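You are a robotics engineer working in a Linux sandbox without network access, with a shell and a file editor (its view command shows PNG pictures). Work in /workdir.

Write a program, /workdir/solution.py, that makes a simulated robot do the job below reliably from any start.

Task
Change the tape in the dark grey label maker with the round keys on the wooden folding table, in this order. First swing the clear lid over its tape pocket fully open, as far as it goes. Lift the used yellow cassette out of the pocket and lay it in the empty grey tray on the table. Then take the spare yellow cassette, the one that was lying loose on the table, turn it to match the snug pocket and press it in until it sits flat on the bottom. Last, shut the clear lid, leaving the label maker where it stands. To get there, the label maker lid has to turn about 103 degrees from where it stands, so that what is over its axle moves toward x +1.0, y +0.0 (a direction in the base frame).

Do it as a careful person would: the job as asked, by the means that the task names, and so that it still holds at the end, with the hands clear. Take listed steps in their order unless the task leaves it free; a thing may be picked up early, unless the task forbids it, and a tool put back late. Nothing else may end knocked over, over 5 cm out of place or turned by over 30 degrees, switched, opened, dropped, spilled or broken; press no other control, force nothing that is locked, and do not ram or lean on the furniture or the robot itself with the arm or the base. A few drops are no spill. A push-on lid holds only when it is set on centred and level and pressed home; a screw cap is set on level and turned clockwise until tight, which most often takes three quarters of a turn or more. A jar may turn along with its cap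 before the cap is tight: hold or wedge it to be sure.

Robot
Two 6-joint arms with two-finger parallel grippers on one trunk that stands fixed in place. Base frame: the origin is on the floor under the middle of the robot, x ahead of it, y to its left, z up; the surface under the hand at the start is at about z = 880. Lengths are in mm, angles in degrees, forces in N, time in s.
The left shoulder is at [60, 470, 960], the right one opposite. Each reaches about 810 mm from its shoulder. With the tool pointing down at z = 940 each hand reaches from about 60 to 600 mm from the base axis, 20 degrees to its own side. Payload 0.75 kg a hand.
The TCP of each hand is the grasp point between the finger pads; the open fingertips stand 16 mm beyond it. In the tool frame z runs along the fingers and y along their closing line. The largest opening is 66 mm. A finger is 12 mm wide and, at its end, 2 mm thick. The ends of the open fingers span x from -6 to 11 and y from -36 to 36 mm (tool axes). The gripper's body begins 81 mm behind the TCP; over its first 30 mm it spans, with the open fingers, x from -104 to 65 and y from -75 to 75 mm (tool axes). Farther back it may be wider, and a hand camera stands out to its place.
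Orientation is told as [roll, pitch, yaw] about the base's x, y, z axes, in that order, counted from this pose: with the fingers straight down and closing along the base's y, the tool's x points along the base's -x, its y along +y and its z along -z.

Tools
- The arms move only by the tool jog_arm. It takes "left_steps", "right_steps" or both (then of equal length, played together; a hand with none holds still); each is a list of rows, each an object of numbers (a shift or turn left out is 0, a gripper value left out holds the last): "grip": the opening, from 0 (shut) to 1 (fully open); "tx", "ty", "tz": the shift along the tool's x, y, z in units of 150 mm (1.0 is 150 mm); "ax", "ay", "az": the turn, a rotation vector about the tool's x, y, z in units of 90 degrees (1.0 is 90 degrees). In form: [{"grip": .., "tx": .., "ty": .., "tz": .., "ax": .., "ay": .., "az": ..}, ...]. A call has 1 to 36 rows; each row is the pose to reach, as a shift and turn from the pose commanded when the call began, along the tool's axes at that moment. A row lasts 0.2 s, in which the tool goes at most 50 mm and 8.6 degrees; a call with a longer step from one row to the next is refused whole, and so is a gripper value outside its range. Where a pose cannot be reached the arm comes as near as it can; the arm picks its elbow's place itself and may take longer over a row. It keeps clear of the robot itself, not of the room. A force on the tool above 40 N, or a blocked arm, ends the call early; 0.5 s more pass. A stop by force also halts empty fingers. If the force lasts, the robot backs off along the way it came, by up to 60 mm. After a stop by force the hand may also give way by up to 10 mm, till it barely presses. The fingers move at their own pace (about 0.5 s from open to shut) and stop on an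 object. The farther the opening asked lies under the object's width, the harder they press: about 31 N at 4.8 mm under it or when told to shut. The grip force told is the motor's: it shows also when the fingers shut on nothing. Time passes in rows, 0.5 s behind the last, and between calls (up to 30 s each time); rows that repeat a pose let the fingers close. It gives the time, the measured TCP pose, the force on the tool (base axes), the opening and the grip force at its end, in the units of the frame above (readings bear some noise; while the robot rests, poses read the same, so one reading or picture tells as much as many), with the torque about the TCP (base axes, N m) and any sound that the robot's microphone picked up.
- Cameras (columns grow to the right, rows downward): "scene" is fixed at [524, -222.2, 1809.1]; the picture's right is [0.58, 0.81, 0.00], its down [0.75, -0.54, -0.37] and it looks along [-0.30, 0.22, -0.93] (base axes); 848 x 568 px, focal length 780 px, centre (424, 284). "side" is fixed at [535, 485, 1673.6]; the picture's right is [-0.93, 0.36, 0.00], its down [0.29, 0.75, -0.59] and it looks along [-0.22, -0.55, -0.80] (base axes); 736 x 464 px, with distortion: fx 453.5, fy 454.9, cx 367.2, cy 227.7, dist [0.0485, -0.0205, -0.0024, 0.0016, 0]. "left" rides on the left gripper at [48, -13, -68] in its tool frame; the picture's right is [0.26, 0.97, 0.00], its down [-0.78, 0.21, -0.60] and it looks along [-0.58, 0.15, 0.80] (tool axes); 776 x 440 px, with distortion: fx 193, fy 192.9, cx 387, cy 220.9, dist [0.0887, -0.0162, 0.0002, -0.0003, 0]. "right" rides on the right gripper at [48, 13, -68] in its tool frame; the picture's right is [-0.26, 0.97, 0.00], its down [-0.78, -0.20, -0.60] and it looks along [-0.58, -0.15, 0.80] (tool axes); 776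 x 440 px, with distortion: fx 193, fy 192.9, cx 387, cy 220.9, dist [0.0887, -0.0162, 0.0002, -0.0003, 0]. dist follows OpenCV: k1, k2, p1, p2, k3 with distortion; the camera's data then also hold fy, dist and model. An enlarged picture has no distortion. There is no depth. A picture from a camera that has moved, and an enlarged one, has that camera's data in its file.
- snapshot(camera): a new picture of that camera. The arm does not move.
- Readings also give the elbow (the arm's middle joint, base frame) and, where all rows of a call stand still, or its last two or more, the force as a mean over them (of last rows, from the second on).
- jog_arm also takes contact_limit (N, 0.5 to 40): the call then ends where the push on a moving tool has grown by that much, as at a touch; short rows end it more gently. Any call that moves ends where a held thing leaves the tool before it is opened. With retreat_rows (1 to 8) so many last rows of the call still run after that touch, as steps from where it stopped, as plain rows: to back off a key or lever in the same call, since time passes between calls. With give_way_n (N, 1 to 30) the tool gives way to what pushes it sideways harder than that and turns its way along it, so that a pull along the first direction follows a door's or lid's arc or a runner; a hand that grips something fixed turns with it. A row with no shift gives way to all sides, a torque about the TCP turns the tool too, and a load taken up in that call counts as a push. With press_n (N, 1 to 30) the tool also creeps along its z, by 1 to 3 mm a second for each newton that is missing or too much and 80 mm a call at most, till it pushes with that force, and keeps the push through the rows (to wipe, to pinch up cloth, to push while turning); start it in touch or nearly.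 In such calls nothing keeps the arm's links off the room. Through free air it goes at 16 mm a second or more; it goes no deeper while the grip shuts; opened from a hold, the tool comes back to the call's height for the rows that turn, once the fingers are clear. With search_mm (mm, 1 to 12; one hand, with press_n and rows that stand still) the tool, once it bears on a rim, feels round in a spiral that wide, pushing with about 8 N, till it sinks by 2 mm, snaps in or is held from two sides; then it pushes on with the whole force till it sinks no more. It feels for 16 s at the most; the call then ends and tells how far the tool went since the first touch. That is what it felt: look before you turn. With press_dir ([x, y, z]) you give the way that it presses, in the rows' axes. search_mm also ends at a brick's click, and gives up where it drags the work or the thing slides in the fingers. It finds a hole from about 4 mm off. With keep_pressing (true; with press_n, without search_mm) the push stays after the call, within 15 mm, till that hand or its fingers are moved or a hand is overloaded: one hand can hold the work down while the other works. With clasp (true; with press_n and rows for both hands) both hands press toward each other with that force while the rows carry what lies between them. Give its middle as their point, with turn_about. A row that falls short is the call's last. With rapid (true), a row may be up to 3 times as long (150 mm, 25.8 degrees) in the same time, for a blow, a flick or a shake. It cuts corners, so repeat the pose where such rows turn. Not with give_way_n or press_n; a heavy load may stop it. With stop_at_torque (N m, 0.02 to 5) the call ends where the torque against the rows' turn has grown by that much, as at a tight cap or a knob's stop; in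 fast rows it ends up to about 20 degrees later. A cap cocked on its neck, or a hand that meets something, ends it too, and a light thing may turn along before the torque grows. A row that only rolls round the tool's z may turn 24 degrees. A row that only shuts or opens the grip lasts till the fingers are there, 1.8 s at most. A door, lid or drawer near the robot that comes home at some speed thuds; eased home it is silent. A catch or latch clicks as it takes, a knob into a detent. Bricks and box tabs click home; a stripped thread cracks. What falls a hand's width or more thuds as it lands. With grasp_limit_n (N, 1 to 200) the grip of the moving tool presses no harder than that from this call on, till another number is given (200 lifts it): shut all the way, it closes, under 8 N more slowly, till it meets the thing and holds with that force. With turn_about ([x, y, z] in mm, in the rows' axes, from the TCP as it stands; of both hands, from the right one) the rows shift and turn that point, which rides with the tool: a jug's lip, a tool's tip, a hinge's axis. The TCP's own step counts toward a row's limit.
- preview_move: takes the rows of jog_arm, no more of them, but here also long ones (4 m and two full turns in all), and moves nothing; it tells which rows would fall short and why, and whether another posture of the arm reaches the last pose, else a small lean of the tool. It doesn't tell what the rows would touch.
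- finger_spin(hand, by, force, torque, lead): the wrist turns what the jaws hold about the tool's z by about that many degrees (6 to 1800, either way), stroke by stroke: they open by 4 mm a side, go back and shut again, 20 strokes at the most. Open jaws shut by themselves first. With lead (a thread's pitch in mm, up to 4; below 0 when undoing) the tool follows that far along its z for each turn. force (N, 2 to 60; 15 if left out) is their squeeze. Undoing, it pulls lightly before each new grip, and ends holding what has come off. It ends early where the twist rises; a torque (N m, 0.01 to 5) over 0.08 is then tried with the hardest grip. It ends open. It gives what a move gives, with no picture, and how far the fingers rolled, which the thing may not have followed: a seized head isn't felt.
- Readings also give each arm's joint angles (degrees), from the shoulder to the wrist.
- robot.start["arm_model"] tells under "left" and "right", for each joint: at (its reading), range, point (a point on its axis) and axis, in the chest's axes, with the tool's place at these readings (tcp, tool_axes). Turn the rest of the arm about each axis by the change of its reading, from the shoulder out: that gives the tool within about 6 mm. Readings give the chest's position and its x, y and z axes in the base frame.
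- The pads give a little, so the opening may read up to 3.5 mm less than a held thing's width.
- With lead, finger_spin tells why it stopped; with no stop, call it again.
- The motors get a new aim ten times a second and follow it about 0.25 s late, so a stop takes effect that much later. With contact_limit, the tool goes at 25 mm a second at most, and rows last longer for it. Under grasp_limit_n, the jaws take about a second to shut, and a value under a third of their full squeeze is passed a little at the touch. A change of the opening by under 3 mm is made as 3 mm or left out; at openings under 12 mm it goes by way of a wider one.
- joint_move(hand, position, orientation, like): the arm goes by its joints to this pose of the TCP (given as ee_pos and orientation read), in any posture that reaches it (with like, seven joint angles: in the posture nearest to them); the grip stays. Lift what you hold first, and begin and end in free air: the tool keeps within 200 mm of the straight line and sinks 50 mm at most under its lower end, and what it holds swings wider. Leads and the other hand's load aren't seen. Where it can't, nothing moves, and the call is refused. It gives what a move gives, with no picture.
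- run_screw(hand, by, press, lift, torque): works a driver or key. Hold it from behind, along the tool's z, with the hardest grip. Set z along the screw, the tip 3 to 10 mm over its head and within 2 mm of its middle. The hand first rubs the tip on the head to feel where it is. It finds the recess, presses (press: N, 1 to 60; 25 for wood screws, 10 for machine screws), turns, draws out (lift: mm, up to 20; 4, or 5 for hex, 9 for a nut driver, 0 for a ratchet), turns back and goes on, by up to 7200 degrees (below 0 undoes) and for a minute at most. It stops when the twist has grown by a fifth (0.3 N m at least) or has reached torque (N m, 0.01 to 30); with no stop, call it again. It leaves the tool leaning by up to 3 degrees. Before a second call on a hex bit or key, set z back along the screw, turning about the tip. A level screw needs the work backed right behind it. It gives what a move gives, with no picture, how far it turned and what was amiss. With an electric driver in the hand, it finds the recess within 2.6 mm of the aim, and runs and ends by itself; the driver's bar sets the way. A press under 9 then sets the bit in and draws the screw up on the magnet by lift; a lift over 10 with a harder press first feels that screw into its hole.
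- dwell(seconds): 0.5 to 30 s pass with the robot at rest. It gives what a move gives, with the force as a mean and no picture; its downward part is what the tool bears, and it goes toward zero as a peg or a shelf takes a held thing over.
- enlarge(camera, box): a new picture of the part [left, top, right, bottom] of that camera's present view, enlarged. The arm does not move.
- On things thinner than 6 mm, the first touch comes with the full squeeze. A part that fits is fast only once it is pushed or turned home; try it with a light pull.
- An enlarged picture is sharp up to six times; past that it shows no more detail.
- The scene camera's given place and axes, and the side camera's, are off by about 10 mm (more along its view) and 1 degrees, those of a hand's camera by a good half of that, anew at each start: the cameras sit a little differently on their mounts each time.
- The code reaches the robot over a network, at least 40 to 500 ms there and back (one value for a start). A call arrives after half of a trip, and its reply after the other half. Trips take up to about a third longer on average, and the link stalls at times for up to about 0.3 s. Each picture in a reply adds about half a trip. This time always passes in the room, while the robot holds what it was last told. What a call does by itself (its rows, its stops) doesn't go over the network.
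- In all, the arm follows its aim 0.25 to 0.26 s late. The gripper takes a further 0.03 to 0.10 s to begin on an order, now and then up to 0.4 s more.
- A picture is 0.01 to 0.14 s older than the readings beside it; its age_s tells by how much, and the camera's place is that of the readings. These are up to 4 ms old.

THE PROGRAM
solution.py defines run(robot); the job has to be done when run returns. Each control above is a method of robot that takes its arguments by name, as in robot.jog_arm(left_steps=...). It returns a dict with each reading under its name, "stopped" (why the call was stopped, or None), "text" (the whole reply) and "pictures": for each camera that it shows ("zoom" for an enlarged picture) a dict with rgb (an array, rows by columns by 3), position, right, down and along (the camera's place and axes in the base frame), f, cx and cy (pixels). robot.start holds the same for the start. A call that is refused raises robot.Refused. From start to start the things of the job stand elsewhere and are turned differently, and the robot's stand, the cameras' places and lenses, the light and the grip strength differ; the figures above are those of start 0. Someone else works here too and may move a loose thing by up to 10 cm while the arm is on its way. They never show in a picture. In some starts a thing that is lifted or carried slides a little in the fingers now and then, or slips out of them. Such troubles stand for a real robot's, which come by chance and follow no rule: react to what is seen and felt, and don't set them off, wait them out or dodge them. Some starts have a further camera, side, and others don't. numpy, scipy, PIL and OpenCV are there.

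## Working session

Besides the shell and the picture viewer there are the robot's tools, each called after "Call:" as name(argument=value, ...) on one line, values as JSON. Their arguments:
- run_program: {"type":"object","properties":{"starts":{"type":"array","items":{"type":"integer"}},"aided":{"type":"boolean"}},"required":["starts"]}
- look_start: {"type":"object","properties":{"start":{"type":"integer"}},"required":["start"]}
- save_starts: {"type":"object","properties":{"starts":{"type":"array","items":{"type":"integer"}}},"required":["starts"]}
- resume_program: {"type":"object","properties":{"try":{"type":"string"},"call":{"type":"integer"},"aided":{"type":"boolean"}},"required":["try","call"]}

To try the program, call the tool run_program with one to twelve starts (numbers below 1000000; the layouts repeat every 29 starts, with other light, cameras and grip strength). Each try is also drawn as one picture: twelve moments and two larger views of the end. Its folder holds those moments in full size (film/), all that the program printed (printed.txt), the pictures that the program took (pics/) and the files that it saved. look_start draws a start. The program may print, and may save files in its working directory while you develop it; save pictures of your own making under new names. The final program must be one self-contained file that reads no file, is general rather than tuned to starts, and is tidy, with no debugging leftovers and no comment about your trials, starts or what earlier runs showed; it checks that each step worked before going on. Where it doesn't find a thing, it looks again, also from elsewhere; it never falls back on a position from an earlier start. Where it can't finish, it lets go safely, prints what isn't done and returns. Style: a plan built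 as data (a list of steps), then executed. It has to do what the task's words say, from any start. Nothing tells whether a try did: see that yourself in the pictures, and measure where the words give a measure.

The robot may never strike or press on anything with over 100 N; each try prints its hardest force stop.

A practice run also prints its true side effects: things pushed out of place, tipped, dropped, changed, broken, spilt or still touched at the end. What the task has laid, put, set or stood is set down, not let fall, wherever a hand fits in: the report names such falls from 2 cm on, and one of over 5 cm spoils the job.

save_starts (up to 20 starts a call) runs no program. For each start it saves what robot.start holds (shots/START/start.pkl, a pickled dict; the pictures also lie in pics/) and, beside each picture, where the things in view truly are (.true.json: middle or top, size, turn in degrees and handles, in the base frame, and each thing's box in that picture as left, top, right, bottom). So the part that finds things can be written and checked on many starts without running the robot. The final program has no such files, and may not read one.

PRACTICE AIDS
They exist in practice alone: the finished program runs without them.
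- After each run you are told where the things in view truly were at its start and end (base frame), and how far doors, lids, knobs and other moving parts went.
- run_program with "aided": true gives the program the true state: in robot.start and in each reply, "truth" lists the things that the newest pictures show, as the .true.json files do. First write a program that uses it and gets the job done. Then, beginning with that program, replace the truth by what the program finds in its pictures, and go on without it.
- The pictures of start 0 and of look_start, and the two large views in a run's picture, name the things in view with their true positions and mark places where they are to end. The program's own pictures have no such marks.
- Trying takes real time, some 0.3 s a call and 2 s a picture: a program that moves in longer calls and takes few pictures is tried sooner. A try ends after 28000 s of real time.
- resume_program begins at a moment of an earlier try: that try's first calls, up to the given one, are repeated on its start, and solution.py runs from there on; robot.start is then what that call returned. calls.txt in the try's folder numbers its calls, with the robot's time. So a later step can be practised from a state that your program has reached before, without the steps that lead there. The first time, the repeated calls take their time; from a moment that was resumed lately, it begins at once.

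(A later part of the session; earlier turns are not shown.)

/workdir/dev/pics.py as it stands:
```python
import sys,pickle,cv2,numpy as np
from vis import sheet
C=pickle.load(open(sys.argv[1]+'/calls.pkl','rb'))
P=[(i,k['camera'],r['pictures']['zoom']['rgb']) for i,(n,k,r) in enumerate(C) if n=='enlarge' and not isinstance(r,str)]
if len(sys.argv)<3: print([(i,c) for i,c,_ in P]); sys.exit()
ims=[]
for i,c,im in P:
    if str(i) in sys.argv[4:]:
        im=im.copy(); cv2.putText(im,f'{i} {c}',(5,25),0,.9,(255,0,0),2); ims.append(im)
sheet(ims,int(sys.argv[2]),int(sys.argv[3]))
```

Call:
run_program(starts=[58,8,11,12,14,15], aided=true)

```text
start 58: the program ran to its end; ended at 253 s after 197 calls; force stops 0; side effects: none; picture: runs/017_start58/film.png
truly, at the start (base frame, mm): label maker lid middle [458.0, 100.0, 925.0], turned to -0.0 degrees (shut 0.0, open 105.0); label tape cassette middle [460.0, 100.0, 905.0], turned -90.0 degrees; odds and ends tray middle [311.0, -193.0, 895.0], turned -128.0 degrees; spare tape cassette middle [398.0, 282.0, 889.0], turned -17.0 degrees; label maker tape bay top [460.0, 100.0, 896.0], turned -90.0 degrees; label maker print key middle [322.0, 65.0, 923.0], slid to -0.0 (shut 0.0, open 4.0); label maker sheets key middle [357.0, 60.0, 923.0], slid to -0.0 (shut 0.0, open 4.0); stain brush middle [520.0, 290.0, 897.0], turned -80.0 degrees; label maker socks key middle [357.0, 140.0, 923.0], slid to -0.0 (shut 0.0, open 4.0); label maker towels key middle [357.0, 100.0, 923.0], slid to -0.0 (shut 0.0, open 4.0); label maker power key middle [322.0, 135.0, 923.0], slid to -0.0 (shut 0.0, open 4.0); sponge middle [520.0, 420.0, 896.0]; label maker middle [400.0, 60.0, 900.0], turned -90.0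 degrees; brass door key middle [635.0, 295.0, 881.0], turned -70.0 degrees; label maker plug middle [640.0, 225.0, 894.0], turned 0.0 degrees; dosing cup middle [630.0, 460.0, 910.0], turned -90.0 degrees
truly, at the end (base frame, mm): label maker lid middle [515.0, 99.0, 968.0], turned to 105.0 degrees (shut 0.0, open 105.0); label tape cassette middle [311.0, -193.0, 893.0], turned -128.0 degrees; odds and ends tray middle [311.0, -193.0, 895.0], turned -128.0 degrees; spare tape cassette middle [374.0, 193.0, 908.0], turned -90.0 degrees; label maker tape bay top [461.0, 99.0, 896.0], turned -90.0 degrees; label maker power key middle [324.0, 136.0, 923.0], slid to -0.0 (shut 0.0, open 4.0); label maker socks key middle [359.0, 140.0, 923.0], slid to -0.0 (shut 0.0, open 4.0); label maker towels key middle [358.0, 100.0, 923.0], slid to -0.0 (shut 0.0, open 4.0); label maker print key middle [323.0, 66.0, 923.0], slid to -0.0 (shut 0.0, open 4.0); yellow dishcloth middle [343.0, -402.0, 881.0], its own corners [[249.0, -308.0, 881.0], [236.0, -476.0, 881.0], [432.0, -492.0, 883.0], [446.0, -325.0, 881.0]], 100% lying open; label maker sheets key middle [358.0, 60.0, 923.0], slid to -0.0 (shut 0.0, open 4.0); label maker middle [401.0, 60.0, 900.0], turned -90.0 degrees; stain brush middle [520.0, 290.0, 897.0], turned -80.0 degrees; kitchen scale tare button middle [514.0, -335.0, 899.0], slid to -0.0 (shut 0.0, open 2.0); sponge middle [520.0, 420.0, 896.0]; stain kit drawer middle [447.0, 310.0, 750.0], slid to 0.0 (shut 0.0, open 336.0)
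truly, parts that move: label maker lid turns from 0 (shut) to 105 (open) degrees: -0 at the start, -0 to 105 on the way, 105 at the end; label maker print key slides from 0 (shut) to 4 (open) mm: -0 at the start, -0 to -0 on the way, -0 at the end; label maker sheets key slides from 0 (shut) to 4 (open) mm: -0 at the start, -0 to -0 on the way, -0 at the end; label maker socks key slides from 0 (shut) to 4 (open) mm: -0 at the start, -0 to -0 on the way, -0 at the end; label maker towels key slides from 0 (shut) to 4 (open) mm: -0 at the start, -0 to -0 on the way, -0 at the end; label maker power key slides from 0 (shut) to 4 (open) mm: -0 at the start, -0 to -0 on the way, -0 at the end; sock drawer slides from 0 (shut) to 336 (open) mm: -0 at the start, -0 to -0 on the way, -0 at the end; kitchen scale tare button slides from 0 (shut) to 2 (open) mm: -0 at the start, -0 to -0 on the way, -0 at the end
lay the used cassette in the tray: injected drop
lay the used cassette in the tray: not done yet
put the spare cassette in the pocket: the left hand does not see the spare where it was
put the spare cassette in the pocket: not done yet
put the spare cassette in the pocket: injected drop
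put the spare cassette in the pocket: not done yet
put the spare cassette in the pocket: the fingers missed the spare cassette
put the spare cassette in the pocket: not done yet
put the spare cassette in the pocket: the fingers missed the spare cassette
put the spare cassette in the pocket: not done yet
put the spare cassette in the pocket: the fingers missed the spare cassette
put the spare cassette in the pocket: not done yet
Not done: put the spare cassette in the pocket; press the spare cassette flat; shut the lid

start 8: the program ran to its end; ended at 272 s after 201 calls; force stops 0; side effects: none; picture: runs/017_start8/film.png
truly, at the start (base frame, mm): label maker lid middle [458.0, 50.0, 925.0], turned to -0.0 degrees (shut 0.0, open 105.0); label tape cassette middle [460.0, 50.0, 905.0], turned -90.0 degrees; odds and ends tray middle [324.0, -241.0, 895.0], turned 22.0 degrees; spare tape cassette middle [358.0, 237.0, 889.0], turned 152.0 degrees; label maker tape bay top [460.0, 50.0, 896.0], turned -90.0 degrees; label maker print key middle [322.0, 15.0, 923.0], slid to -0.0 (shut 0.0, open 4.0); label maker sheets key middle [357.0, 10.0, 923.0], slid to -0.0 (shut 0.0, open 4.0); label maker power key middle [322.0, 85.0, 923.0], slid to -0.0 (shut 0.0, open 4.0); label maker socks key middle [357.0, 90.0, 923.0], slid to -0.0 (shut 0.0, open 4.0); label maker towels key middle [357.0, 50.0, 923.0], slid to -0.0 (shut 0.0, open 4.0); label maker middle [400.0, 10.0, 900.0], turned -90.0 degrees; stain brush middle [520.0, 240.0, 897.0], turned -80.0 degrees; sponge middle [520.0, 370.0, 896.0]; label maker plug middle [640.0, 175.0, 894.0], turned 0.0 degrees; label maker cord middle [610.0, 62.0, 890.0]; brass door key middle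 [635.0, 245.0, 881.0], turned -70.0 degrees
truly, at the end (base frame, mm): label maker lid middle [458.0, 49.0, 925.0], turned to -0.0 degrees (shut 0.0, open 105.0); label tape cassette middle [325.0, -242.0, 893.0], turned -98.0 degrees; odds and ends tray middle [324.0, -241.0, 895.0], turned 22.0 degrees; spare tape cassette middle [459.0, 49.0, 905.0], turned 89.0 degrees; label maker tape bay top [460.0, 49.0, 896.0], turned -91.0 degrees; label maker power key middle [323.0, 85.0, 923.0], slid to -0.0 (shut 0.0, open 4.0); label maker socks key middle [358.0, 90.0, 923.0], slid to -0.0 (shut 0.0, open 4.0); label maker towels key middle [357.0, 50.0, 923.0], slid to -0.0 (shut 0.0, open 4.0); yellow dishcloth middle [343.0, -452.0, 881.0], its own corners [[249.0, -358.0, 881.0], [236.0, -526.0, 881.0], [432.0, -542.0, 883.0], [446.0, -375.0, 881.0]], 100% lying open; label maker print key middle [322.0, 15.0, 923.0], slid to -0.0 (shut 0.0, open 4.0); label maker sheets key middle [357.0, 10.0, 923.0], slid to -0.0 (shut 0.0, open 4.0); label maker middle [400.0, 10.0, 900.0], turned -91.0 degrees; stain brush middle [520.0, 240.0, 897.0], turned -80.0 degrees; sponge middle [520.0, 370.0, 896.0]; kitchen scale tare button middle [514.0, -385.0, 899.0], slid to -0.0 (shut 0.0, open 2.0); stain kit drawer middle [447.0, 260.0, 750.0], slid to 0.0 (shut 0.0, open 336.0)
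truly, parts that move: label maker lid turns from 0 (shut) to 105 (open) degrees: -0 at the start, -0 to 105 on the way, -0 at the end; label maker print key slides from 0 (shut) to 4 (open) mm: -0 at the start, -0 to -0 on the way, -0 at the end; label maker sheets key slides from 0 (shut) to 4 (open) mm: -0 at the start, -0 to -0 on the way, -0 at the end; label maker power key slides from 0 (shut) to 4 (open) mm: -0 at the start, -0 to -0 on the way, -0 at the end; label maker socks key slides from 0 (shut) to 4 (open) mm: -0 at the start, -0 to -0 on the way, -0 at the end; label maker towels key slides from 0 (shut) to 4 (open) mm: -0 at the start, -0 to -0 on the way, -0 at the end; kitchen scale tare button slides from 0 (shut) to 2 (open) mm: -0 at the start, -0 to -0 on the way, -0 at the end; stain kit drawer slides from 0 (shut) to 336 (open) mm: 0 at the start, 0 to 0 on the way, 0 at the end
lay the used cassette in the tray: injected drop
lay the used cassette in the tray: not done yet
put the spare cassette in the pocket: injected drop
put the spare cassette in the pocket: not done yet
The tape is changed and the lid is shut.

start 11: the program ran to its end; ended at 314 s after 194 calls; force stops 0; side effects: none; picture: runs/017_start11/film.png
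truly, at the start (base frame, mm): label maker lid middle [458.0, 50.0, 925.0], turned to -0.0 degrees (shut 0.0, open 105.0); label tape cassette middle [460.0, 50.0, 905.0], turned -90.0 degrees; odds and ends tray middle [372.0, -191.0, 895.0], turned -2.0 degrees; spare tape cassette middle [436.0, 305.0, 889.0], turned -93.0 degrees; label maker tape bay top [460.0, 50.0, 896.0], turned -90.0 degrees; label maker print key middle [322.0, 15.0, 923.0], slid to -0.0 (shut 0.0, open 4.0); label maker sheets key middle [357.0, 10.0, 923.0], slid to -0.0 (shut 0.0, open 4.0); label maker towels key middle [357.0, 50.0, 923.0], slid to -0.0 (shut 0.0, open 4.0); label maker power key middle [322.0, 85.0, 923.0], slid to -0.0 (shut 0.0, open 4.0); label maker socks key middle [357.0, 90.0, 923.0], slid to -0.0 (shut 0.0, open 4.0); label maker middle [400.0, 10.0, 900.0], turned -90.0 degrees; stain brush middle [520.0, 240.0, 897.0], turned -80.0 degrees; sponge middle [520.0, 370.0, 896.0]; label maker cord middle [610.0, 62.0, 890.0]; label maker plug middle [640.0, 175.0, 894.0], turned 0.0 degrees; brass door key middle [635.0, 245.0, 881.0], turned -70.0 degrees
truly, at the end (base frame, mm): label maker lid middle [458.0, 50.0, 925.0], turned to -0.0 degrees (shut 0.0, open 105.0); label tape cassette middle [370.0, -190.0, 893.0], turned -92.0 degrees; odds and ends tray middle [365.0, -190.0, 895.0], turned -2.0 degrees; spare tape cassette middle [461.0, 50.0, 905.0], turned -90.0 degrees; label maker tape bay top [460.0, 50.0, 896.0], turned -90.0 degrees; label maker power key middle [322.0, 85.0, 923.0], slid to -0.0 (shut 0.0, open 4.0); label maker socks key middle [357.0, 90.0, 923.0], slid to -0.0 (shut 0.0, open 4.0); yellow dishcloth middle [343.0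, -452.0, 881.0], its own corners [[249.0, -358.0, 881.0], [236.0, -526.0, 881.0], [432.0, -542.0, 883.0], [446.0, -375.0, 881.0]], 100% lying open; label maker towels key middle [357.0, 50.0, 923.0], slid to -0.0 (shut 0.0, open 4.0); label maker print key middle [322.0, 15.0, 923.0], slid to -0.0 (shut 0.0, open 4.0); label maker sheets key middle [357.0, 10.0, 923.0], slid to -0.0 (shut 0.0, open 4.0); label maker middle [400.0, 10.0, 900.0], turned -90.0 degrees; stain brush middle [520.0, 240.0, 897.0], turned -80.0 degrees; kitchen scale tare button middle [514.0, -385.0, 899.0], slid to -0.0 (shut 0.0, open 2.0); sponge middle [520.0, 370.0, 896.0]; stain kit drawer middle [447.0, 260.0, 750.0], slid to 0.0 (shut 0.0, open 336.0)
truly, parts that move: label maker lid turns from 0 (shut) to 105 (open) degrees: -0 at the start, -0 to 105 on the way, -0 at the end; label maker print key slides from 0 (shut) to 4 (open) mm: -0 at the start, -0 to -0 on the way, -0 at the end; label maker sheets key slides from 0 (shut) to 4 (open) mm: -0 at the start, -0 to 0.1 on the way, -0 at the end; label maker towels key slides from 0 (shut) to 4 (open) mm: -0 at the start, -0 to -0 on the way, -0 at the end; label maker power key slides from 0 (shut) to 4 (open) mm: -0 at the start, -0 to -0 on the way, -0 at the end; label maker socks key slides from 0 (shut) to 4 (open) mm: -0 at the start, -0 to -0 on the way, -0 at the end; kitchen scale tare button slides from 0 (shut) to 2 (open) mm: -0 at the start, -0 to -0 on the way, -0 at the end; stain kit drawer slides from 0 (shut) to 336 (open) mm: 0 at the start, 0 to 0 on the way, 0 at the end
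lay the used cassette in the tray: injected drop
lay the used cassette in the tray: not done yet
put the spare cassette in the pocket: injected drop
put the spare cassette in the pocket: not done yet
The tape is changed and the lid is shut.

start 12: the program ran to its end; ended at 342 s after 230 calls; force stops 0; side effects: none; picture: runs/017_start12/film.png
truly, at the start (base frame, mm): label maker lid middle [458.0, 50.0, 925.0], turned to -0.0 degrees (shut 0.0, open 105.0); label tape cassette middle [460.0, 50.0, 905.0], turned -90.0 degrees; odds and ends tray middle [389.0, -238.0, 895.0], turned 106.0 degrees; spare tape cassette middle [365.0, 206.0, 889.0], turned 27.0 degrees; label maker tape bay top [460.0, 50.0, 896.0], turned -90.0 degrees; label maker power key middle [322.0, 85.0, 923.0], slid to -0.0 (shut 0.0, open 4.0); label maker socks key middle [357.0, 90.0, 923.0], slid to -0.0 (shut 0.0, open 4.0); label maker print key middle [322.0, 15.0, 923.0], slid to -0.0 (shut 0.0, open 4.0); label maker towels key middle [357.0, 50.0, 923.0], slid to -0.0 (shut 0.0, open 4.0); label maker sheets key middle [357.0, 10.0, 923.0], slid to -0.0 (shut 0.0, open 4.0); label maker middle [400.0, 10.0, 900.0], turned -90.0 degrees; stain brush middle [520.0, 240.0, 897.0], turned -80.0 degrees; label maker cord middle [610.0, 62.0, 890.0]; sponge middle [520.0, 370.0, 896.0]; label maker plug middle [640.0, 175.0, 894.0], turned 0.0 degrees; kitchen scale tare button middle [514.0, -385.0, 899.0], slid to -0.0 (shut 0.0, open 2.0)
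truly, at the end (base frame, mm): label maker lid middle [457.0, 50.0, 925.0], turned to -0.0 degrees (shut 0.0, open 105.0); label tape cassette middle [391.0, -240.0, 893.0], turned -134.0 degrees; odds and ends tray middle [389.0, -238.0, 895.0], turned 106.0 degrees; spare tape cassette middle [461.0, 49.0, 905.0], turned -91.0 degrees; label maker tape bay top [460.0, 50.0, 896.0], turned -91.0 degrees; label maker power key middle [322.0, 86.0, 923.0], slid to -0.0 (shut 0.0, open 4.0); label maker socks key middle [357.0, 91.0, 923.0], slid to -0.0 (shut 0.0, open 4.0); label maker towels key middle [357.0, 51.0, 923.0], slid to -0.0 (shut 0.0, open 4.0); yellow dishcloth middle [343.0, -452.0, 881.0], its own corners [[249.0, -358.0, 881.0], [236.0, -526.0, 881.0], [432.0, -542.0, 883.0], [446.0, -375.0, 881.0]], 100% lying open; label maker print key middle [321.0, 16.0, 923.0], slid to -0.0 (shut 0.0, open 4.0); label maker sheets key middle [356.0, 11.0, 923.0], slid to -0.0 (shut 0.0, open 4.0); label maker middle [399.0, 10.0, 900.0], turned -91.0 degrees; stain brush middle [520.0, 240.0, 897.0], turned -80.0 degrees; sponge middle [520.0, 370.0, 896.0]; kitchen scale tare button middle [514.0, -385.0, 899.0], slid to -0.0 (shut 0.0, open 2.0); stain kit drawer middle [447.0, 260.0, 750.0], slid to 0.0 (shut 0.0, open 336.0)
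truly, parts that move: label maker lid turns from 0 (shut) to 105 (open) degrees: -0 at the start, -0 to 105 on the way, -0 at the end; label maker power key slides from 0 (shut) to 4 (open) mm: -0 at the start, -0 to -0 on the way, -0 at the end; label maker socks key slides from 0 (shut) to 4 (open) mm: -0 at the start, -0 to -0 on the way, -0 at the end; label maker print key slides from 0 (shut) to 4 (open) mm: -0 at the start, -0 to -0 on the way, -0 at the end; label maker towels key slides from 0 (shut) to 4 (open) mm: -0 at the start, -0 to -0 on the way, -0 at the end; label maker sheets key slides from 0 (shut) to 4 (open) mm: -0 at the start, -0 to -0 on the way, -0 at the end; kitchen scale tare button slides from 0 (shut) to 2 (open) mm: -0 at the start, -0 to -0 on the way, -0 at the end; stain kit drawer slides from 0 (shut) to 336 (open) mm: 0 at the start, 0 to 0 on the way, 0 at the end
lay the used cassette in the tray: injected drop
lay the used cassette in the tray: not done yet
put the spare cassette in the pocket: injected drop
put the spare cassette in the pocket: not done yet
The tape is changed and the lid is shut.

start 14: the program ran to its end; ended at 392 s after 378 calls; force stops 0; side effects: cassette on the floor; picture: runs/017_start14/film.png
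truly, at the start (base frame, mm): label maker lid middle [458.0, 50.0, 925.0], turned to -0.0 degrees (shut 0.0, open 105.0); label tape cassette middle [460.0, 50.0, 905.0], turned -90.0 degrees; odds and ends tray middle [319.0, -227.0, 895.0], turned -177.0 degrees; spare tape cassette middle [308.0, 240.0, 889.0], turned 114.0 degrees; label maker tape bay top [460.0, 50.0, 896.0], turned -90.0 degrees; label maker power key middle [322.0, 85.0, 923.0], slid to -0.0 (shut 0.0, open 4.0); label maker print key middle [322.0, 15.0, 923.0], slid to -0.0 (shut 0.0, open 4.0); label maker socks key middle [357.0, 90.0, 923.0], slid to -0.0 (shut 0.0, open 4.0); label maker sheets key middle [357.0, 10.0, 923.0], slid to -0.0 (shut 0.0, open 4.0); label maker towels key middle [357.0, 50.0, 923.0], slid to -0.0 (shut 0.0, open 4.0); label maker middle [400.0, 10.0, 900.0], turned -90.0 degrees; stain brush middle [520.0, 240.0, 897.0], turned -80.0 degrees; sponge middle [520.0, 370.0, 896.0]; label maker cord middle [610.0, 62.0, 890.0]; label maker plug middle [640.0, 175.0, 894.0], turned 0.0 degrees; brass door key middle [635.0, 245.0, 881.0], turned -70.0 degrees
truly, at the end (base frame, mm): 
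truly, parts that move: label maker lid turns from 0 (shut) to 105 (open) degrees: -0 at the start, -0 to 105 on the way, 105 at the end; label maker power key slides from 0 (shut) to 4 (open) mm: -0 at the start, -0 to -0 on the way, -0 at the end; label maker print key slides from 0 (shut) to 4 (open) mm: -0 at the start, -0 to -0 on the way, -0 at the end; label maker socks key slides from 0 (shut) to 4 (open) mm: -0 at the start, -0 to -0 on the way, -0 at the end; label maker sheets key slides from 0 (shut) to 4 (open) mm: -0 at the start, -0 to -0 on the way, -0 at the end; label maker towels key slides from 0 (shut) to 4 (open) mm: -0 at the start, -0 to -0 on the way, -0 at the end; kitchen scale tare button slides from 0 (shut) to 2 (open) mm: -0 at the start, -0 to -0 on the way, -0 at the end
lay the used cassette in the tray: injected drop
lay the used cassette in the tray: the used is not to be seen
lay the used cassette in the tray: not done yet
lay the used cassette in the tray: the used is not to be seen
lay the used cassette in the tray: the used is not to be seen
lay the used cassette in the tray: not done yet
lay the used cassette in the tray: the used is not to be seen
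lay the used cassette in the tray: the used is not to be seen
lay the used cassette in the tray: not done yet
lay the used cassette in the tray: the used is not to be seen
lay the used cassette in the tray: the used is not to be seen
lay the used cassette in the tray: not done yet
lay the used cassette in the tray: the used is not to be seen
lay the used cassette in the tray: the used is not to be seen
lay the used cassette in the tray: not done yet
Not done: lay the used cassette in the tray; put the spare cassette in the pocket; press the spare cassette flat; shut the lid

start 15: the program ran to its end; ended at 390 s after 339 calls; force stops 0; side effects: cassette on the floor; picture: runs/017_start15/film.png
truly, at the start (base frame, mm): label maker lid middle [458.0, 50.0, 925.0], turned to -0.0 degrees (shut 0.0, open 105.0); label tape cassette middle [460.0, 50.0, 905.0], turned -90.0 degrees; odds and ends tray middle [307.0, -191.0, 895.0], turned -173.0 degrees; spare tape cassette middle [378.0, 330.0, 889.0], turned -14.0 degrees; label maker tape bay top [460.0, 50.0, 896.0], turned -90.0 degrees; label maker power key middle [322.0, 85.0, 923.0], slid to -0.0 (shut 0.0, open 4.0); label maker print key middle [322.0, 15.0, 923.0], slid to -0.0 (shut 0.0, open 4.0); label maker socks key middle [357.0, 90.0, 923.0], slid to -0.0 (shut 0.0, open 4.0); label maker sheets key middle [357.0, 10.0, 923.0], slid to -0.0 (shut 0.0, open 4.0); label maker towels key middle [357.0, 50.0, 923.0], slid to -0.0 (shut 0.0, open 4.0); label maker middle [400.0, 10.0, 900.0], turned -90.0 degrees; stain brush middle [520.0, 240.0, 897.0], turned -80.0 degrees; sponge middle [520.0, 370.0, 896.0]; label maker cord middle [610.0, 62.0, 890.0]; label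 maker plug middle [640.0, 175.0, 894.0], turned 0.0 degrees; brass door key middle [635.0, 245.0, 881.0], turned -70.0 degrees
truly, at the end (base frame, mm): label maker lid middle [514.0, 48.0, 968.0], turned to 105.0 degrees (shut 0.0, open 105.0); label tape cassette middle [330.0, 91.0, 9.0], turned 100.0 degrees; odds and ends tray middle [307.0, -191.0, 895.0], turned -173.0 degrees; spare tape cassette middle [378.0, 330.0, 889.0], turned -14.0 degrees; label maker tape bay top [461.0, 49.0, 896.0], turned -91.0 degrees; label maker power key middle [323.0, 86.0, 923.0], slid to -0.0 (shut 0.0, open 4.0); label maker socks key middle [358.0, 90.0, 923.0], slid to -0.0 (shut 0.0, open 4.0); label maker towels key middle [358.0, 50.0, 923.0], slid to -0.0 (shut 0.0, open 4.0); yellow dishcloth middle [343.0, -452.0, 881.0], its own corners [[249.0, -358.0, 881.0], [236.0, -526.0, 881.0], [432.0, -542.0, 883.0], [446.0, -375.0, 881.0]], 100% lying open; label maker print key middle [322.0, 16.0, 923.0], slid to -0.0 (shut 0.0, open 4.0); label maker sheets key middle [357.0, 10.0, 923.0], slid to -0.0 (shut 0.0, open 4.0); label maker middle [400.0, 10.0, 900.0], turned -91.0 degrees; stain brush middle [520.0, 240.0, 897.0], turned -80.0 degrees; kitchen scale tare button middle [514.0, -385.0, 899.0], slid to -0.0 (shut 0.0, open 2.0); sponge middle [520.0, 370.0, 896.0]
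truly, parts that move: label maker lid turns from 0 (shut) to 105 (open) degrees: -0 at the start, -0 to 105 on the way, 105 at the end; label maker power key slides from 0 (shut) to 4 (open) mm: -0 at the start, -0 to -0 on the way, -0 at the end; label maker print key slides from 0 (shut) to 4 (open) mm: -0 at the start, -0 to -0 on the way, -0 at the end; label maker socks key slides from 0 (shut) to 4 (open) mm: -0 at the start, -0 to -0 on the way, -0 at the end; label maker sheets key slides from 0 (shut) to 4 (open) mm: -0 at the start, -0 to -0 on the way, -0 at the end; label maker towels key slides from 0 (shut) to 4 (open) mm: -0 at the start, -0 to -0 on the way, -0 at the end; kitchen scale tare button slides from 0 (shut) to 2 (open) mm: -0 at the start, -0 to -0 on the way, -0 at the end
swing the lid fully open: the left hand does not see the maker where it was
swing the lid fully open: not done yet
lay the used cassette in the tray: injected drop
lay the used cassette in the tray: the used is not to be seen
lay the used cassette in the tray: not done yet
lay the used cassette in the tray: the used is not to be seen
lay the used cassette in the tray: the used is not to be seen
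lay the used cassette in the tray: not done yet
lay the used cassette in the tray: the used is not to be seen
lay the used cassette in the tray: the used is not to be seen
lay the used cassette in the tray: not done yet
lay the used cassette in the tray: the used is not to be seen
lay the used cassette in the tray: the used is not to be seen
lay the used cassette in the tray: not done yet
lay the used cassette in the tray: the used is not to be seen
lay the used cassette in the tray: the used is not to be seen
lay the used cassette in the tray: not done yet
Not done: lay the used cassette in the tray; put the spare cassette in the pocket; press the spare cassette flat; shut the lid
```

```bash
cd /workdir/dev; for s in 14 15; do grep -B3 -A1 "FAULT" ../runs/017_start$s/log.txt | cut -c1-180 | head -8; grep "plan" ../runs/017_start$s/log.txt; done; echo; grep -n -B4 -A1 " NO " ../runs/017_start15/log.txt | head -12 | cut -c1-150; echo;  awk '/== put the spare/,0' ../runs/017_start58/log.txt | grep -v "swing_to\|scene maker" | cut -c1-190 | head -48
```

```text
71 grip l [-1.9  1.6 20.6]  w58.9 F[-5.  9.  2.]  | lid 105 bay [461,50,896] -91 t0 U[461,51,905] -91 t0 S[308,240,889] 114 t0
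72 move l [-2.5  0.2 55.8] e[-1.7 -0.4  0.3] w58.9 F[ 0.  1. -9.]  | lid 105 bay [461,50,896] -91 t0 U[461,50,941] -90 t1 S[308,240,889] 114 t0
73   obs left used OK 1.00 [463.4  47.6 934.3] -1.0 t2.0 hold [-1.5  0.  -1.8] [0.6 2.3 0.2]
  FAULT used 0.74 | lid 105 bay [461,50,896] -91 t0 U[303,8,38] -143 t134 S[308,240,889] 114 t0
76 !! move Failed('injected drop')
  plan left cost 0.5 head 0 lean 27 spin 180 maker [-195.  -50.    0.] 0
111 grip l [-0.1  1.  22.8]  w58.9 F[-2. -0.  6.]  | lid 105 bay [461,49,896] -91 t0 U[461,50,905] -91 t0 S[378,330,889] -14 t0
112 move l [-0.1  2.  53.8] e[ 0.5  1.1 -1.7] w58.9 F[-1.  1. -9.]  | lid 105 bay [461,49,896] -91 t0 U[460,51,936] -91 t0 S[378,330,889] -14 t0
113   obs left used OK 1.00 [457.9  56.6 927. ] -0.8 t0.7 hold [ 0.1 -0.   0.6] [0.4 0.9 0.3]
  FAULT used 0.73 | lid 105 bay [461,49,896] -91 t0 U[330,91,9] 100 t0 S[378,330,889] -14 t0
116 !! move Failed('injected drop')
  plan left cost 0.5 head 0 lean 27 spin 180 maker [-195.  -50.    0.] 0

25-25 move r [-63.8 -21.2  43.1] e[ 0.2 -1.2 -1.4] w0.0 F[2. 5. 6.]  
26-26 press r [-62.9 -21.1  40.9]  w0.0 F[ 6.  9. 21.]  | lid -0 bay [461,51,896] -90 t0 U[460,51,905] -90 t0 S[378,330,889] -14 t0
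27-27 grip l [-282.4  216.1  205.7]  w32.2 F[-0. -4.  4.] other[ 4.  7. 20.]  
28-28 swing_to l [-36.9  32.5 145.9] e[-4.6  2.1 -9.2] w32.2 F[-12.   9.  -4.] other[ 4.  5. 21.]  
29:29   obs left maker NO 0.24,0.30 [452.8  54.9 879.4] 0.3 t0.1 
30:29   obs left maker NO 0.24,0.30 [452.8  54.9 879.4] 0.3 t0.1 
31-30 swing_to l [-281.1  212.7  204.8] e[ 0.9 -4.1 -4.3] w32.2 F[  4. -10.   6.] other[ 0.  3. 20.]  
--
84-87 swing_to r [-286.  -323.   205.6] e[ 0.4  3.5 -3.5] w0.0 F[5. 9. 7.]  
85-88   obs scene maker OK 0.88 [457.1  54.5 880.1] -0.9 t0.2 
86-89   lid scene 104.6686605675663 | lid 105 bay [461,49,896] -91 t0 U[461,49,905] -91 t0 S[378,330,889] -14 t0
87-== lay the used cassette in the tray

== put the spare cassette in the pocket
112   obs scene spare OK 1.00 [394.8 288.3 880.4] 74.0 t0.2 
  plan left cost 0.8 head 0 lean 27 spin 0 maker [ 0.  0. 16.] 0
113 grip l [-289.5  165.3  204.4]  w66.0 F[ 0. -1. -2.]  
115   obs left spare OK 1.00 [396.2 288.8 880.1] 73.8 t0.3 
116 move l [-66.1 183.1  38.6] e[-0.8 -0.1  0.4] w66.0 F[ 2. -4.  8.]  | lid 105 bay [461,99,896] -90 t0 U[311,-193,893] -128 t0 S[323,306,889] -18 t0
117   obs left spare NO 0.00 [396.2 288.8 880.1] 73.8 t0.3 
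117   obs left spare NO 0.00 [396.2 288.8 880.1] 73.8 t0.3 
117   obs left spare NO 0.00 [396.2 288.8 880.1] 73.8 t0.3 
118 move l [-93.3 174.3 133.1] e[-1.3  0.9 -0.9] w66.0 F[  0.   2. -10.]  
121   obs scene spare NO 0.00,0.00 [396.2 288.7 880. ] 73.8 t0.3 
121   obs scene spare NO 0.00,0.28 [396.2 288.7 880. ] 73.8 t0.3 
123   obs scene spare OK 0.94 [320.5 311.5 880. ] 73.2 t0.1 
125   obs scene spare OK 0.93 [320.2 311.9 879.6] 73.2 t0.2 
  plan left cost 1.0 head 0 lean 31 spin 0 maker [ 0.  0. 16.] 0
127   obs left spare OK 1.00 [320.9 312.3 879.4] 73.0 t0.2 
128 move l [-140.1  205.9   39.1] e[ 0.5 -0.2  1.4] w66.0 F[ 1. -2.  6.]  
129   obs left spare OK 0.93 [321.1 311.3 879.4] 73.1 t0.2 
130 move l [-139.   206.6   22.2] e[0.9 0.9 0.4] w66.0 F[ 2. -2.  7.]  
131 move l [-140.   205.7   20.9] e[-0.1 -0.1 -0.9] w66.0 F[ 11. -11.  -2.]  
132 move l [-140.3  205.2    6. ] e[-0.4 -0.5  0.2] w66.0 F[ 2. -3.  6.]  
133 grip l [-140.3  205.4    5.8]  w58.9 F[ 2. -4.  9.]  | lid 105 bay [461,99,896] -90 t0 U[311,-193,893] -128 t0 S[322,306,889] -18 t0
134 move l [-140.9  204.7   36.5] e[-0.9 -1.1 -1.3] w58.9 F[ -1.   1. -11.]  | lid 105 bay [461,99,896] -90 t0 U[311,-193,893] -128 t0 S[322,305,920] -17 t0
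135   obs left spare OK 0.59 [320.  309.6 911.6] 73.1 t0.4 hold [ 0.4 -0.  -1. ] [ 0.1 -0.   0.1]
  FAULT spare 0.61 | lid 105 bay [461,99,896] -90 t0 U[311,-193,893] -128 t0 S[374,193,908] -90 t48
138 !! move Failed('injected drop')
139 grip l [-58.8  84.3  55.2]  w0.0 F[ 1. -1.  0.]  | lid 105 bay [461,99,896] -90 t0 U[311,-193,893] -128 t0 S[374,193,908] -90 t48
140 move l [-87.4  82.4 140.3] e[ 1.3 -3.5  6.3] w0.0 F[ -0.  -0. -11.]  
144   obs scene spare NO 0.41 [381.  204.  879.5] -84.0 t0.0 
145   obs scene spare NO 0.16 [377.5 185.9 919.5] -84.0 t0.0 
146   obs scene spare NO 0.00 [381.  204.  879.5] -84.0 t0.0 
147   obs scene spare OK 0.62 [379.3 178.3 931.4] -89.3 t40.1 
149   obs scene spare OK 0.60,0.59,0.59,0.60,0.59,0.60 [378.8 174.8 938.9] -89.4 t40.7 
  plan left cost 1.1 head 180 lean 27 spin 180 maker [ 0.  0. 16.] 180
150 grip l [-289.3  161.7  203.6]  w66.0 F[1. 0. 1.]  
152   obs left spare NO 0.00,0.44,0.40,0.18,0.00 [378.8 174.8 938.9] -89.4 t40.7 
152   obs left spare OK 0.00,0.50,0.54,0.22,0.17 [371.9 209.7 948.6] -91.1 t41.3 
153 move l [-89.7 111.1 104.2] e[-1.2  0.9 -1.1] w66.0 F[ 1. -3.  8.]  
154   obs left spare OK 0.47,0.47,0.50,0.34 [363.3 209.8 950.1] -89.7 t41.4 
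155 move l [-94.5 111.   88.6] e[ 1.1  1.2 -1.1] w66.0 F[ 16. -10.   2.]  
156 move l [-97.6 110.7  89.2] e[-2.   0.9 -0.5] w66.0 F[ 1. -2. -7.]  
157 move l [-97.1 110.9  89.4] e[-1.5  1.1 -0.4] w66.0 F[-8.  5. -4.]  
158 move l [-95.2 110.7  89. ] e[ 0.4  1.  -0.7] w66.0 F[-11.   8.  -2.]  
159 move l [-95.7 110.5  88.9] e[-0.1  0.7 -0.8] w66.0 F[-13.   8.  -6.]  
160 move l [-96.1 109.4  74.1] e[-0.5 -0.3  0.4] w66.0 F[ 2. -1.  7.]  
161 grip l [-96.7 109.3  73. ]  w0.0 F[ 3. -3.  7.]  
162 grip l [-97.  109.7  72.9]  w65.7 F[1. 0. 1.]  
163 move l [-98.  109.7  83.5] e[-1.   0.  -1.4] w65.7 F[ 1. -1. -9.]  
```

View /workdir/start0/pics/000_scene.png

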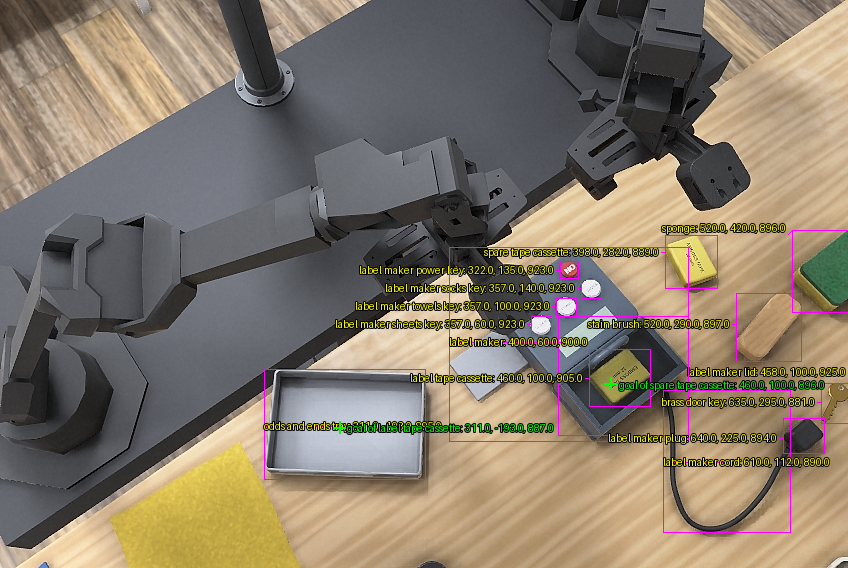

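```bash
cd /workdir/dev && sed -n 14,48p ../runs/017_start15/log.txt | cut -c1-150; python pics.py ../runs/017_start15 2 900 29 $(grep "obs left maker OK" ../runs/017_start15/log.txt | head -1 | cut -d' ' -f1); grep -h "obs \(left\|right\) maker" ../runs/01[4-7]*/log.txt | awk '{n=split($6,a,","); m=0; for(i=1;i<=n;i++) if(a[i]>m) m=a[i]; printf "%.1f %s first=%.1f\n", m,$5,a[1]}' | sort | uniq -c
```

```text
12   obs right right OK 0.84 [ 168.8 -268.2 1102.5] -0.0 t14.7 
14   obs scene maker OK 0.89 [460.2  55.5 880.7] 0.8 t0.0 
16   obs scene tray OK 0.70 [ 310.8 -187.8  880.7] -82.4 t0.0 
18   obs scene spare OK 0.98 [373.5 340.9 880.5] 77.1 t0.1 
== swing the lid fully open
19   obs scene maker OK 0.87 [459.4  60.4 880.8] 0.7 t0.1 
20 grip r [-293.6 -325.6  204.7]  w0.0 F[-0.  5.  4.]  
21 swing_to r [-102.6  -73.2  130.5] e[-4.  -3.6 -9.9] w0.0 F[ -9. -14.  -3.]  
22   obs right maker OK 0.72 [453.1  55.5 879.1] 0.4 t0.1 
23 move r [-64.3 -20.2  64.8] e[-0.3 -0.2 -0.7] w0.0 F[ -6. -11.  -0.]  
24   obs right maker OK 0.74 [452.8  54.9 879.4] 0.3 t0.1 
25 move r [-63.8 -21.2  43.1] e[ 0.2 -1.2 -1.4] w0.0 F[2. 5. 6.]  
26 press r [-62.9 -21.1  40.9]  w0.0 F[ 6.  9. 21.]  | lid -0 bay [461,51,896] -90 t0 U[460,51,905] -90 t0 S[378,330,889] -14 t0
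27 grip l [-282.4  216.1  205.7]  w32.2 F[-0. -4.  4.] other[ 4.  7. 20.]  
28 swing_to l [-36.9  32.5 145.9] e[-4.6  2.1 -9.2] w32.2 F[-12.   9.  -4.] other[ 4.  5. 21.]  
29   obs left maker NO 0.24,0.30 [452.8  54.9 879.4] 0.3 t0.1 
29   obs left maker NO 0.24,0.30 [452.8  54.9 879.4] 0.3 t0.1 
30 swing_to l [-281.1  212.7  204.8] e[ 0.9 -4.1 -4.3] w32.2 F[  4. -10.   6.] other[ 0.  3. 20.]  
33 lift_off r [-61.7 -17.5  60. ]  w0.0 F[-11. -16.  -3.]  | lid -0 bay [460,50,896] -90 t0 U[460,50,905] -90 t0 S[378,330,889] -14 t0
34 move r [-83.7 -46.6 124.6] e[ -0.4   2.4 -10.1] w0.0 F[11. 16.  1.]  
35 swing_to r [-284.3 -319.2  205.7] e[ 0.8  4.  -3.7] w0.0 F[ 4. 10.  7.]  
36   obs scene maker OK 0.85 [453.1  54.9 879.5] 0.4 t0.1 
37   lid scene None | lid -0 bay [460,50,896] -90 t0 U[460,50,905] -90 t0 S[378,330,889] -14 t0
38   obs side maker OK 0.22,0.60,0.60,0.60,0.25,0.15,0.12 [455.1  53.  880.5] -0.0 t0.1 
39   lid side None | lid -0 bay [460,50,896] -90 t0 U[460,50,905] -90 t0 S[378,330,889] -14 t0
40   obs scene maker OK 0.87 [455.3  52.8 880.4] 0.1 t0.1 
41   obs scene maker OK 0.87 [455.3  52.8 880.4] 0.1 t0.2 
42   lid scene None | lid -0 bay [460,50,896] -90 t0 U[460,50,905] -90 t0 S[378,330,889] -14 t0
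43   obs side maker OK 0.59,0.59,0.59,0.59,0.59,0.59,0.22 [455.4  52.7 880.5] 0.0 t0.2 
44   lid side None | lid -0 bay [460,50,896] -90 t0 U[460,50,905] -90 t0 S[378,330,889] -14 t0
45 grip l [-285.6  216.4  203.4]  w0.0 F[ 1. -3. -1.]  
46 swing_to l [ 81.2 101.1 140.6] e[ -4.3   1.  -10.3] w0.0 F[-18.   5.  -4.]  
47   obs left maker OK 0.25,0.57,0.38,0.56,0.09,0.19,0.14 [456.   54.9 879.9] -0.2 t0.1 
48 move l [ 86.   48.1 110.2] e[ 1.3  0.1 -1.3] w0.0 F[-18.   9.  -2.]  
49 move l [-30.6  48.   56.8] e[-0.3 -0.   0.4] w0.0 F[-13.   9.  -1.]  
      6 0.2 NO first=0.2
      2 0.3 NO first=0.2
      4 0.5 OK first=0.5
      2 0.6 OK first=0.1
      2 0.6 OK first=0.2
      1 0.6 OK first=0.3
      1 0.6 OK first=0.4
     31 0.6 OK first=0.6
      1 0.7 OK first=0.1
      3 0.7 OK first=0.2
      6 0.7 OK first=0.3
      1 0.7 OK first=0.4
      3 0.7 OK first=0.5
    118 0.7 OK first=0.7
      1 0.8 OK first=0.2
      1 0.8 OK first=0.3
     67 0.8 OK first=0.8
     10 0.9 OK first=0.9
```

View /tmp/a.png

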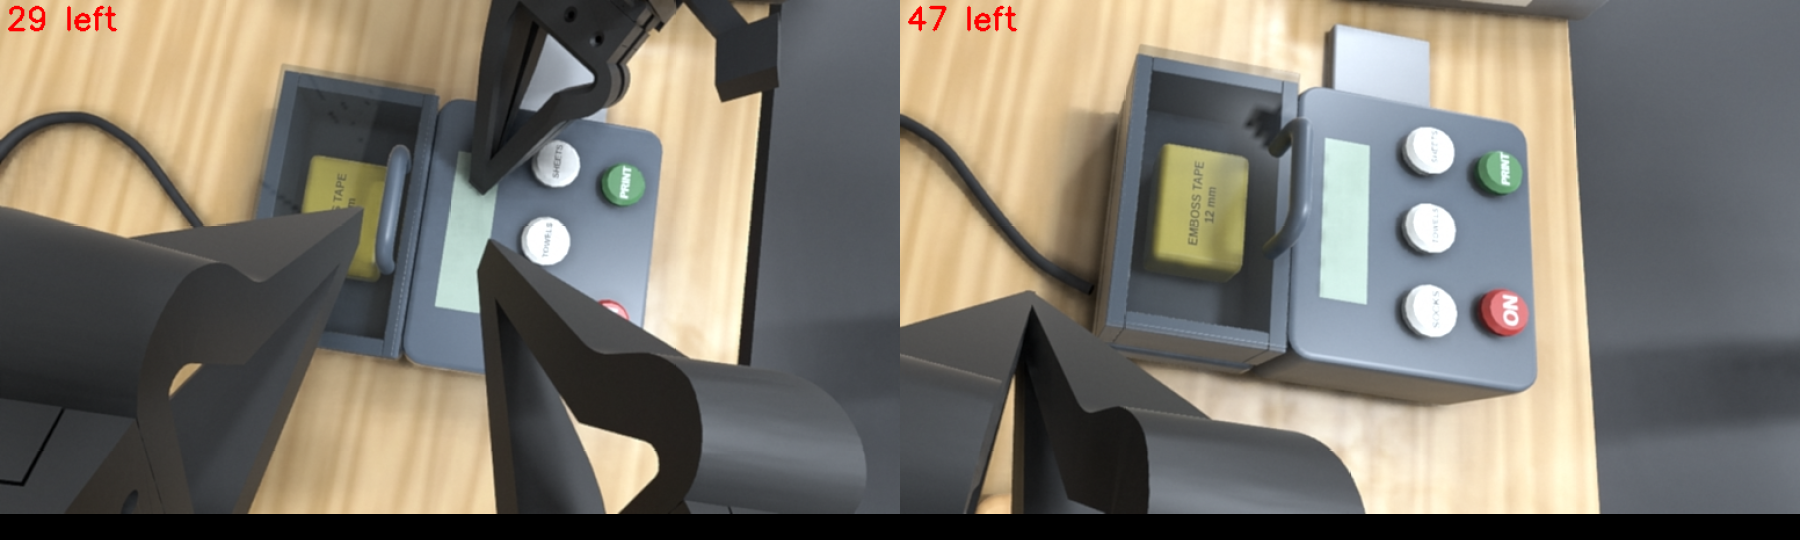

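```bash
cd /workdir/dev && for f in ../runs/01[3-7]*; do echo -n "${f##*/} "; grep "obs \(scene\|side\) tray" $f/log.txt | awk '{printf "%s:%s:%s ", substr($3,1,2),$5,$6}' | cut -c1-110; echo; done | grep -v '^$'; python pics.py ../runs/017_start15 2 900 15 16
```

```text
013_start1 sc:OK:0.95 sc:OK:0.97 sc:OK:0.96 sc:OK:0.94 
013_start16 sc:OK:0.99 sc:OK:1.00 sc:OK:1.00 sc:OK:0.99 sc:OK:0.99 sc:OK:1.00 
013_start9 sc:OK:0.59 sc:OK:0.61,0.61,0.61,0.61,0.61,0.61,0.61 sc:OK:0.64,0.64,0.64,0.64,0.64,0.64,0.64 
014_start10 sc:OK:0.84 sc:OK:0.86 sc:OK:0.86 sc:OK:0.85 
014_start16 sc:OK:0.99 sc:OK:0.99 sc:OK:0.99 sc:OK:1.00 sc:OK:0.48,0.99 
014_start18 sc:OK:1.00 sc:OK:1.00 sc:OK:0.62 sc:OK:0.62,0.62,0.62,0.62 sc:OK:0.63,0.63,0.63,0.63 sc:OK:1.00 sc:OK:1.00 sc:
014_start2 sc:OK:1.00 sc:OK:1.00 sc:OK:1.00 
014_start3 sc:OK:1.00 sc:OK:1.00 sc:OK:1.00 sc:OK:1.00 
014_start6 sc:OK:0.91 sc:OK:0.93 sc:OK:0.93 sc:NO:0.41 sc:NO:0.47 sc:NO:0.46 sc:NO:0.47 si:OK:0.77 sc:OK:0.95 sc:NO:0.41 
015_start29 sc:OK:0.97 sc:OK:0.98 sc:OK:1.00 sc:OK:0.98 si:NO:0.66 sc:OK:0.98 si:NO:0.67 sc:OK:0.98 sc:OK:0.99 sc:OK:0.98 
015_start33 sc:OK:0.78 sc:OK:0.81 sc:OK:0.82 sc:OK:0.78 
015_start35 sc:OK:1.00 sc:OK:1.00 sc:OK:1.00 sc:OK:1.00 
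015_start38 sc:OK:0.85 sc:OK:0.89 sc:OK:0.89 
015_start45 sc:OK:1.00 sc:OK:1.00 sc:OK:1.00 
015_start47 sc:OK:0.94 sc:OK:0.92 sc:OK:0.88 sc:OK:0.93 sc:OK:0.93 
016_start4 sc:OK:0.84 sc:OK:0.84 sc:OK:0.85 sc:OK:0.86 sc:OK:0.99 sc:OK:0.85 
016_start5 sc:OK:0.91 sc:OK:0.95 sc:OK:0.94 sc:OK:0.91 sc:OK:0.94 
016_start58 sc:OK:1.00 sc:OK:1.00 sc:OK:1.00 sc:OK:1.00 sc:OK:1.00 
016_start8 sc:OK:0.99 
017_start11 sc:OK:0.98 sc:OK:0.99 sc:OK:1.00 sc:OK:1.00 sc:OK:0.99 
017_start12 sc:OK:0.99 sc:OK:0.99 sc:OK:1.00 sc:OK:1.00 sc:OK:1.00 sc:OK:1.00 
017_start14 sc:OK:0.95 sc:OK:0.95 sc:OK:0.95 sc:OK:0.95 sc:OK:0.95 sc:OK:0.95 sc:OK:0.95 sc:OK:0.95 sc:OK:0.95 sc:OK:0.95 
017_start15 sc:OK:0.70 sc:NO:0.69,0.69,0.69,0.69,0.69,0.69,0.69 sc:NO:0.69,0.69,0.27,0.24,0.26,0.22,0.30 sc:NO:0.68 sc:NO:
017_start58 sc:OK:1.00 sc:OK:1.00 sc:OK:1.00 sc:OK:1.00 sc:OK:1.00 
017_start8 sc:OK:0.99 sc:OK:0.99 sc:OK:0.99 sc:OK:1.00 sc:OK:0.99 sc:OK:0.99 
```

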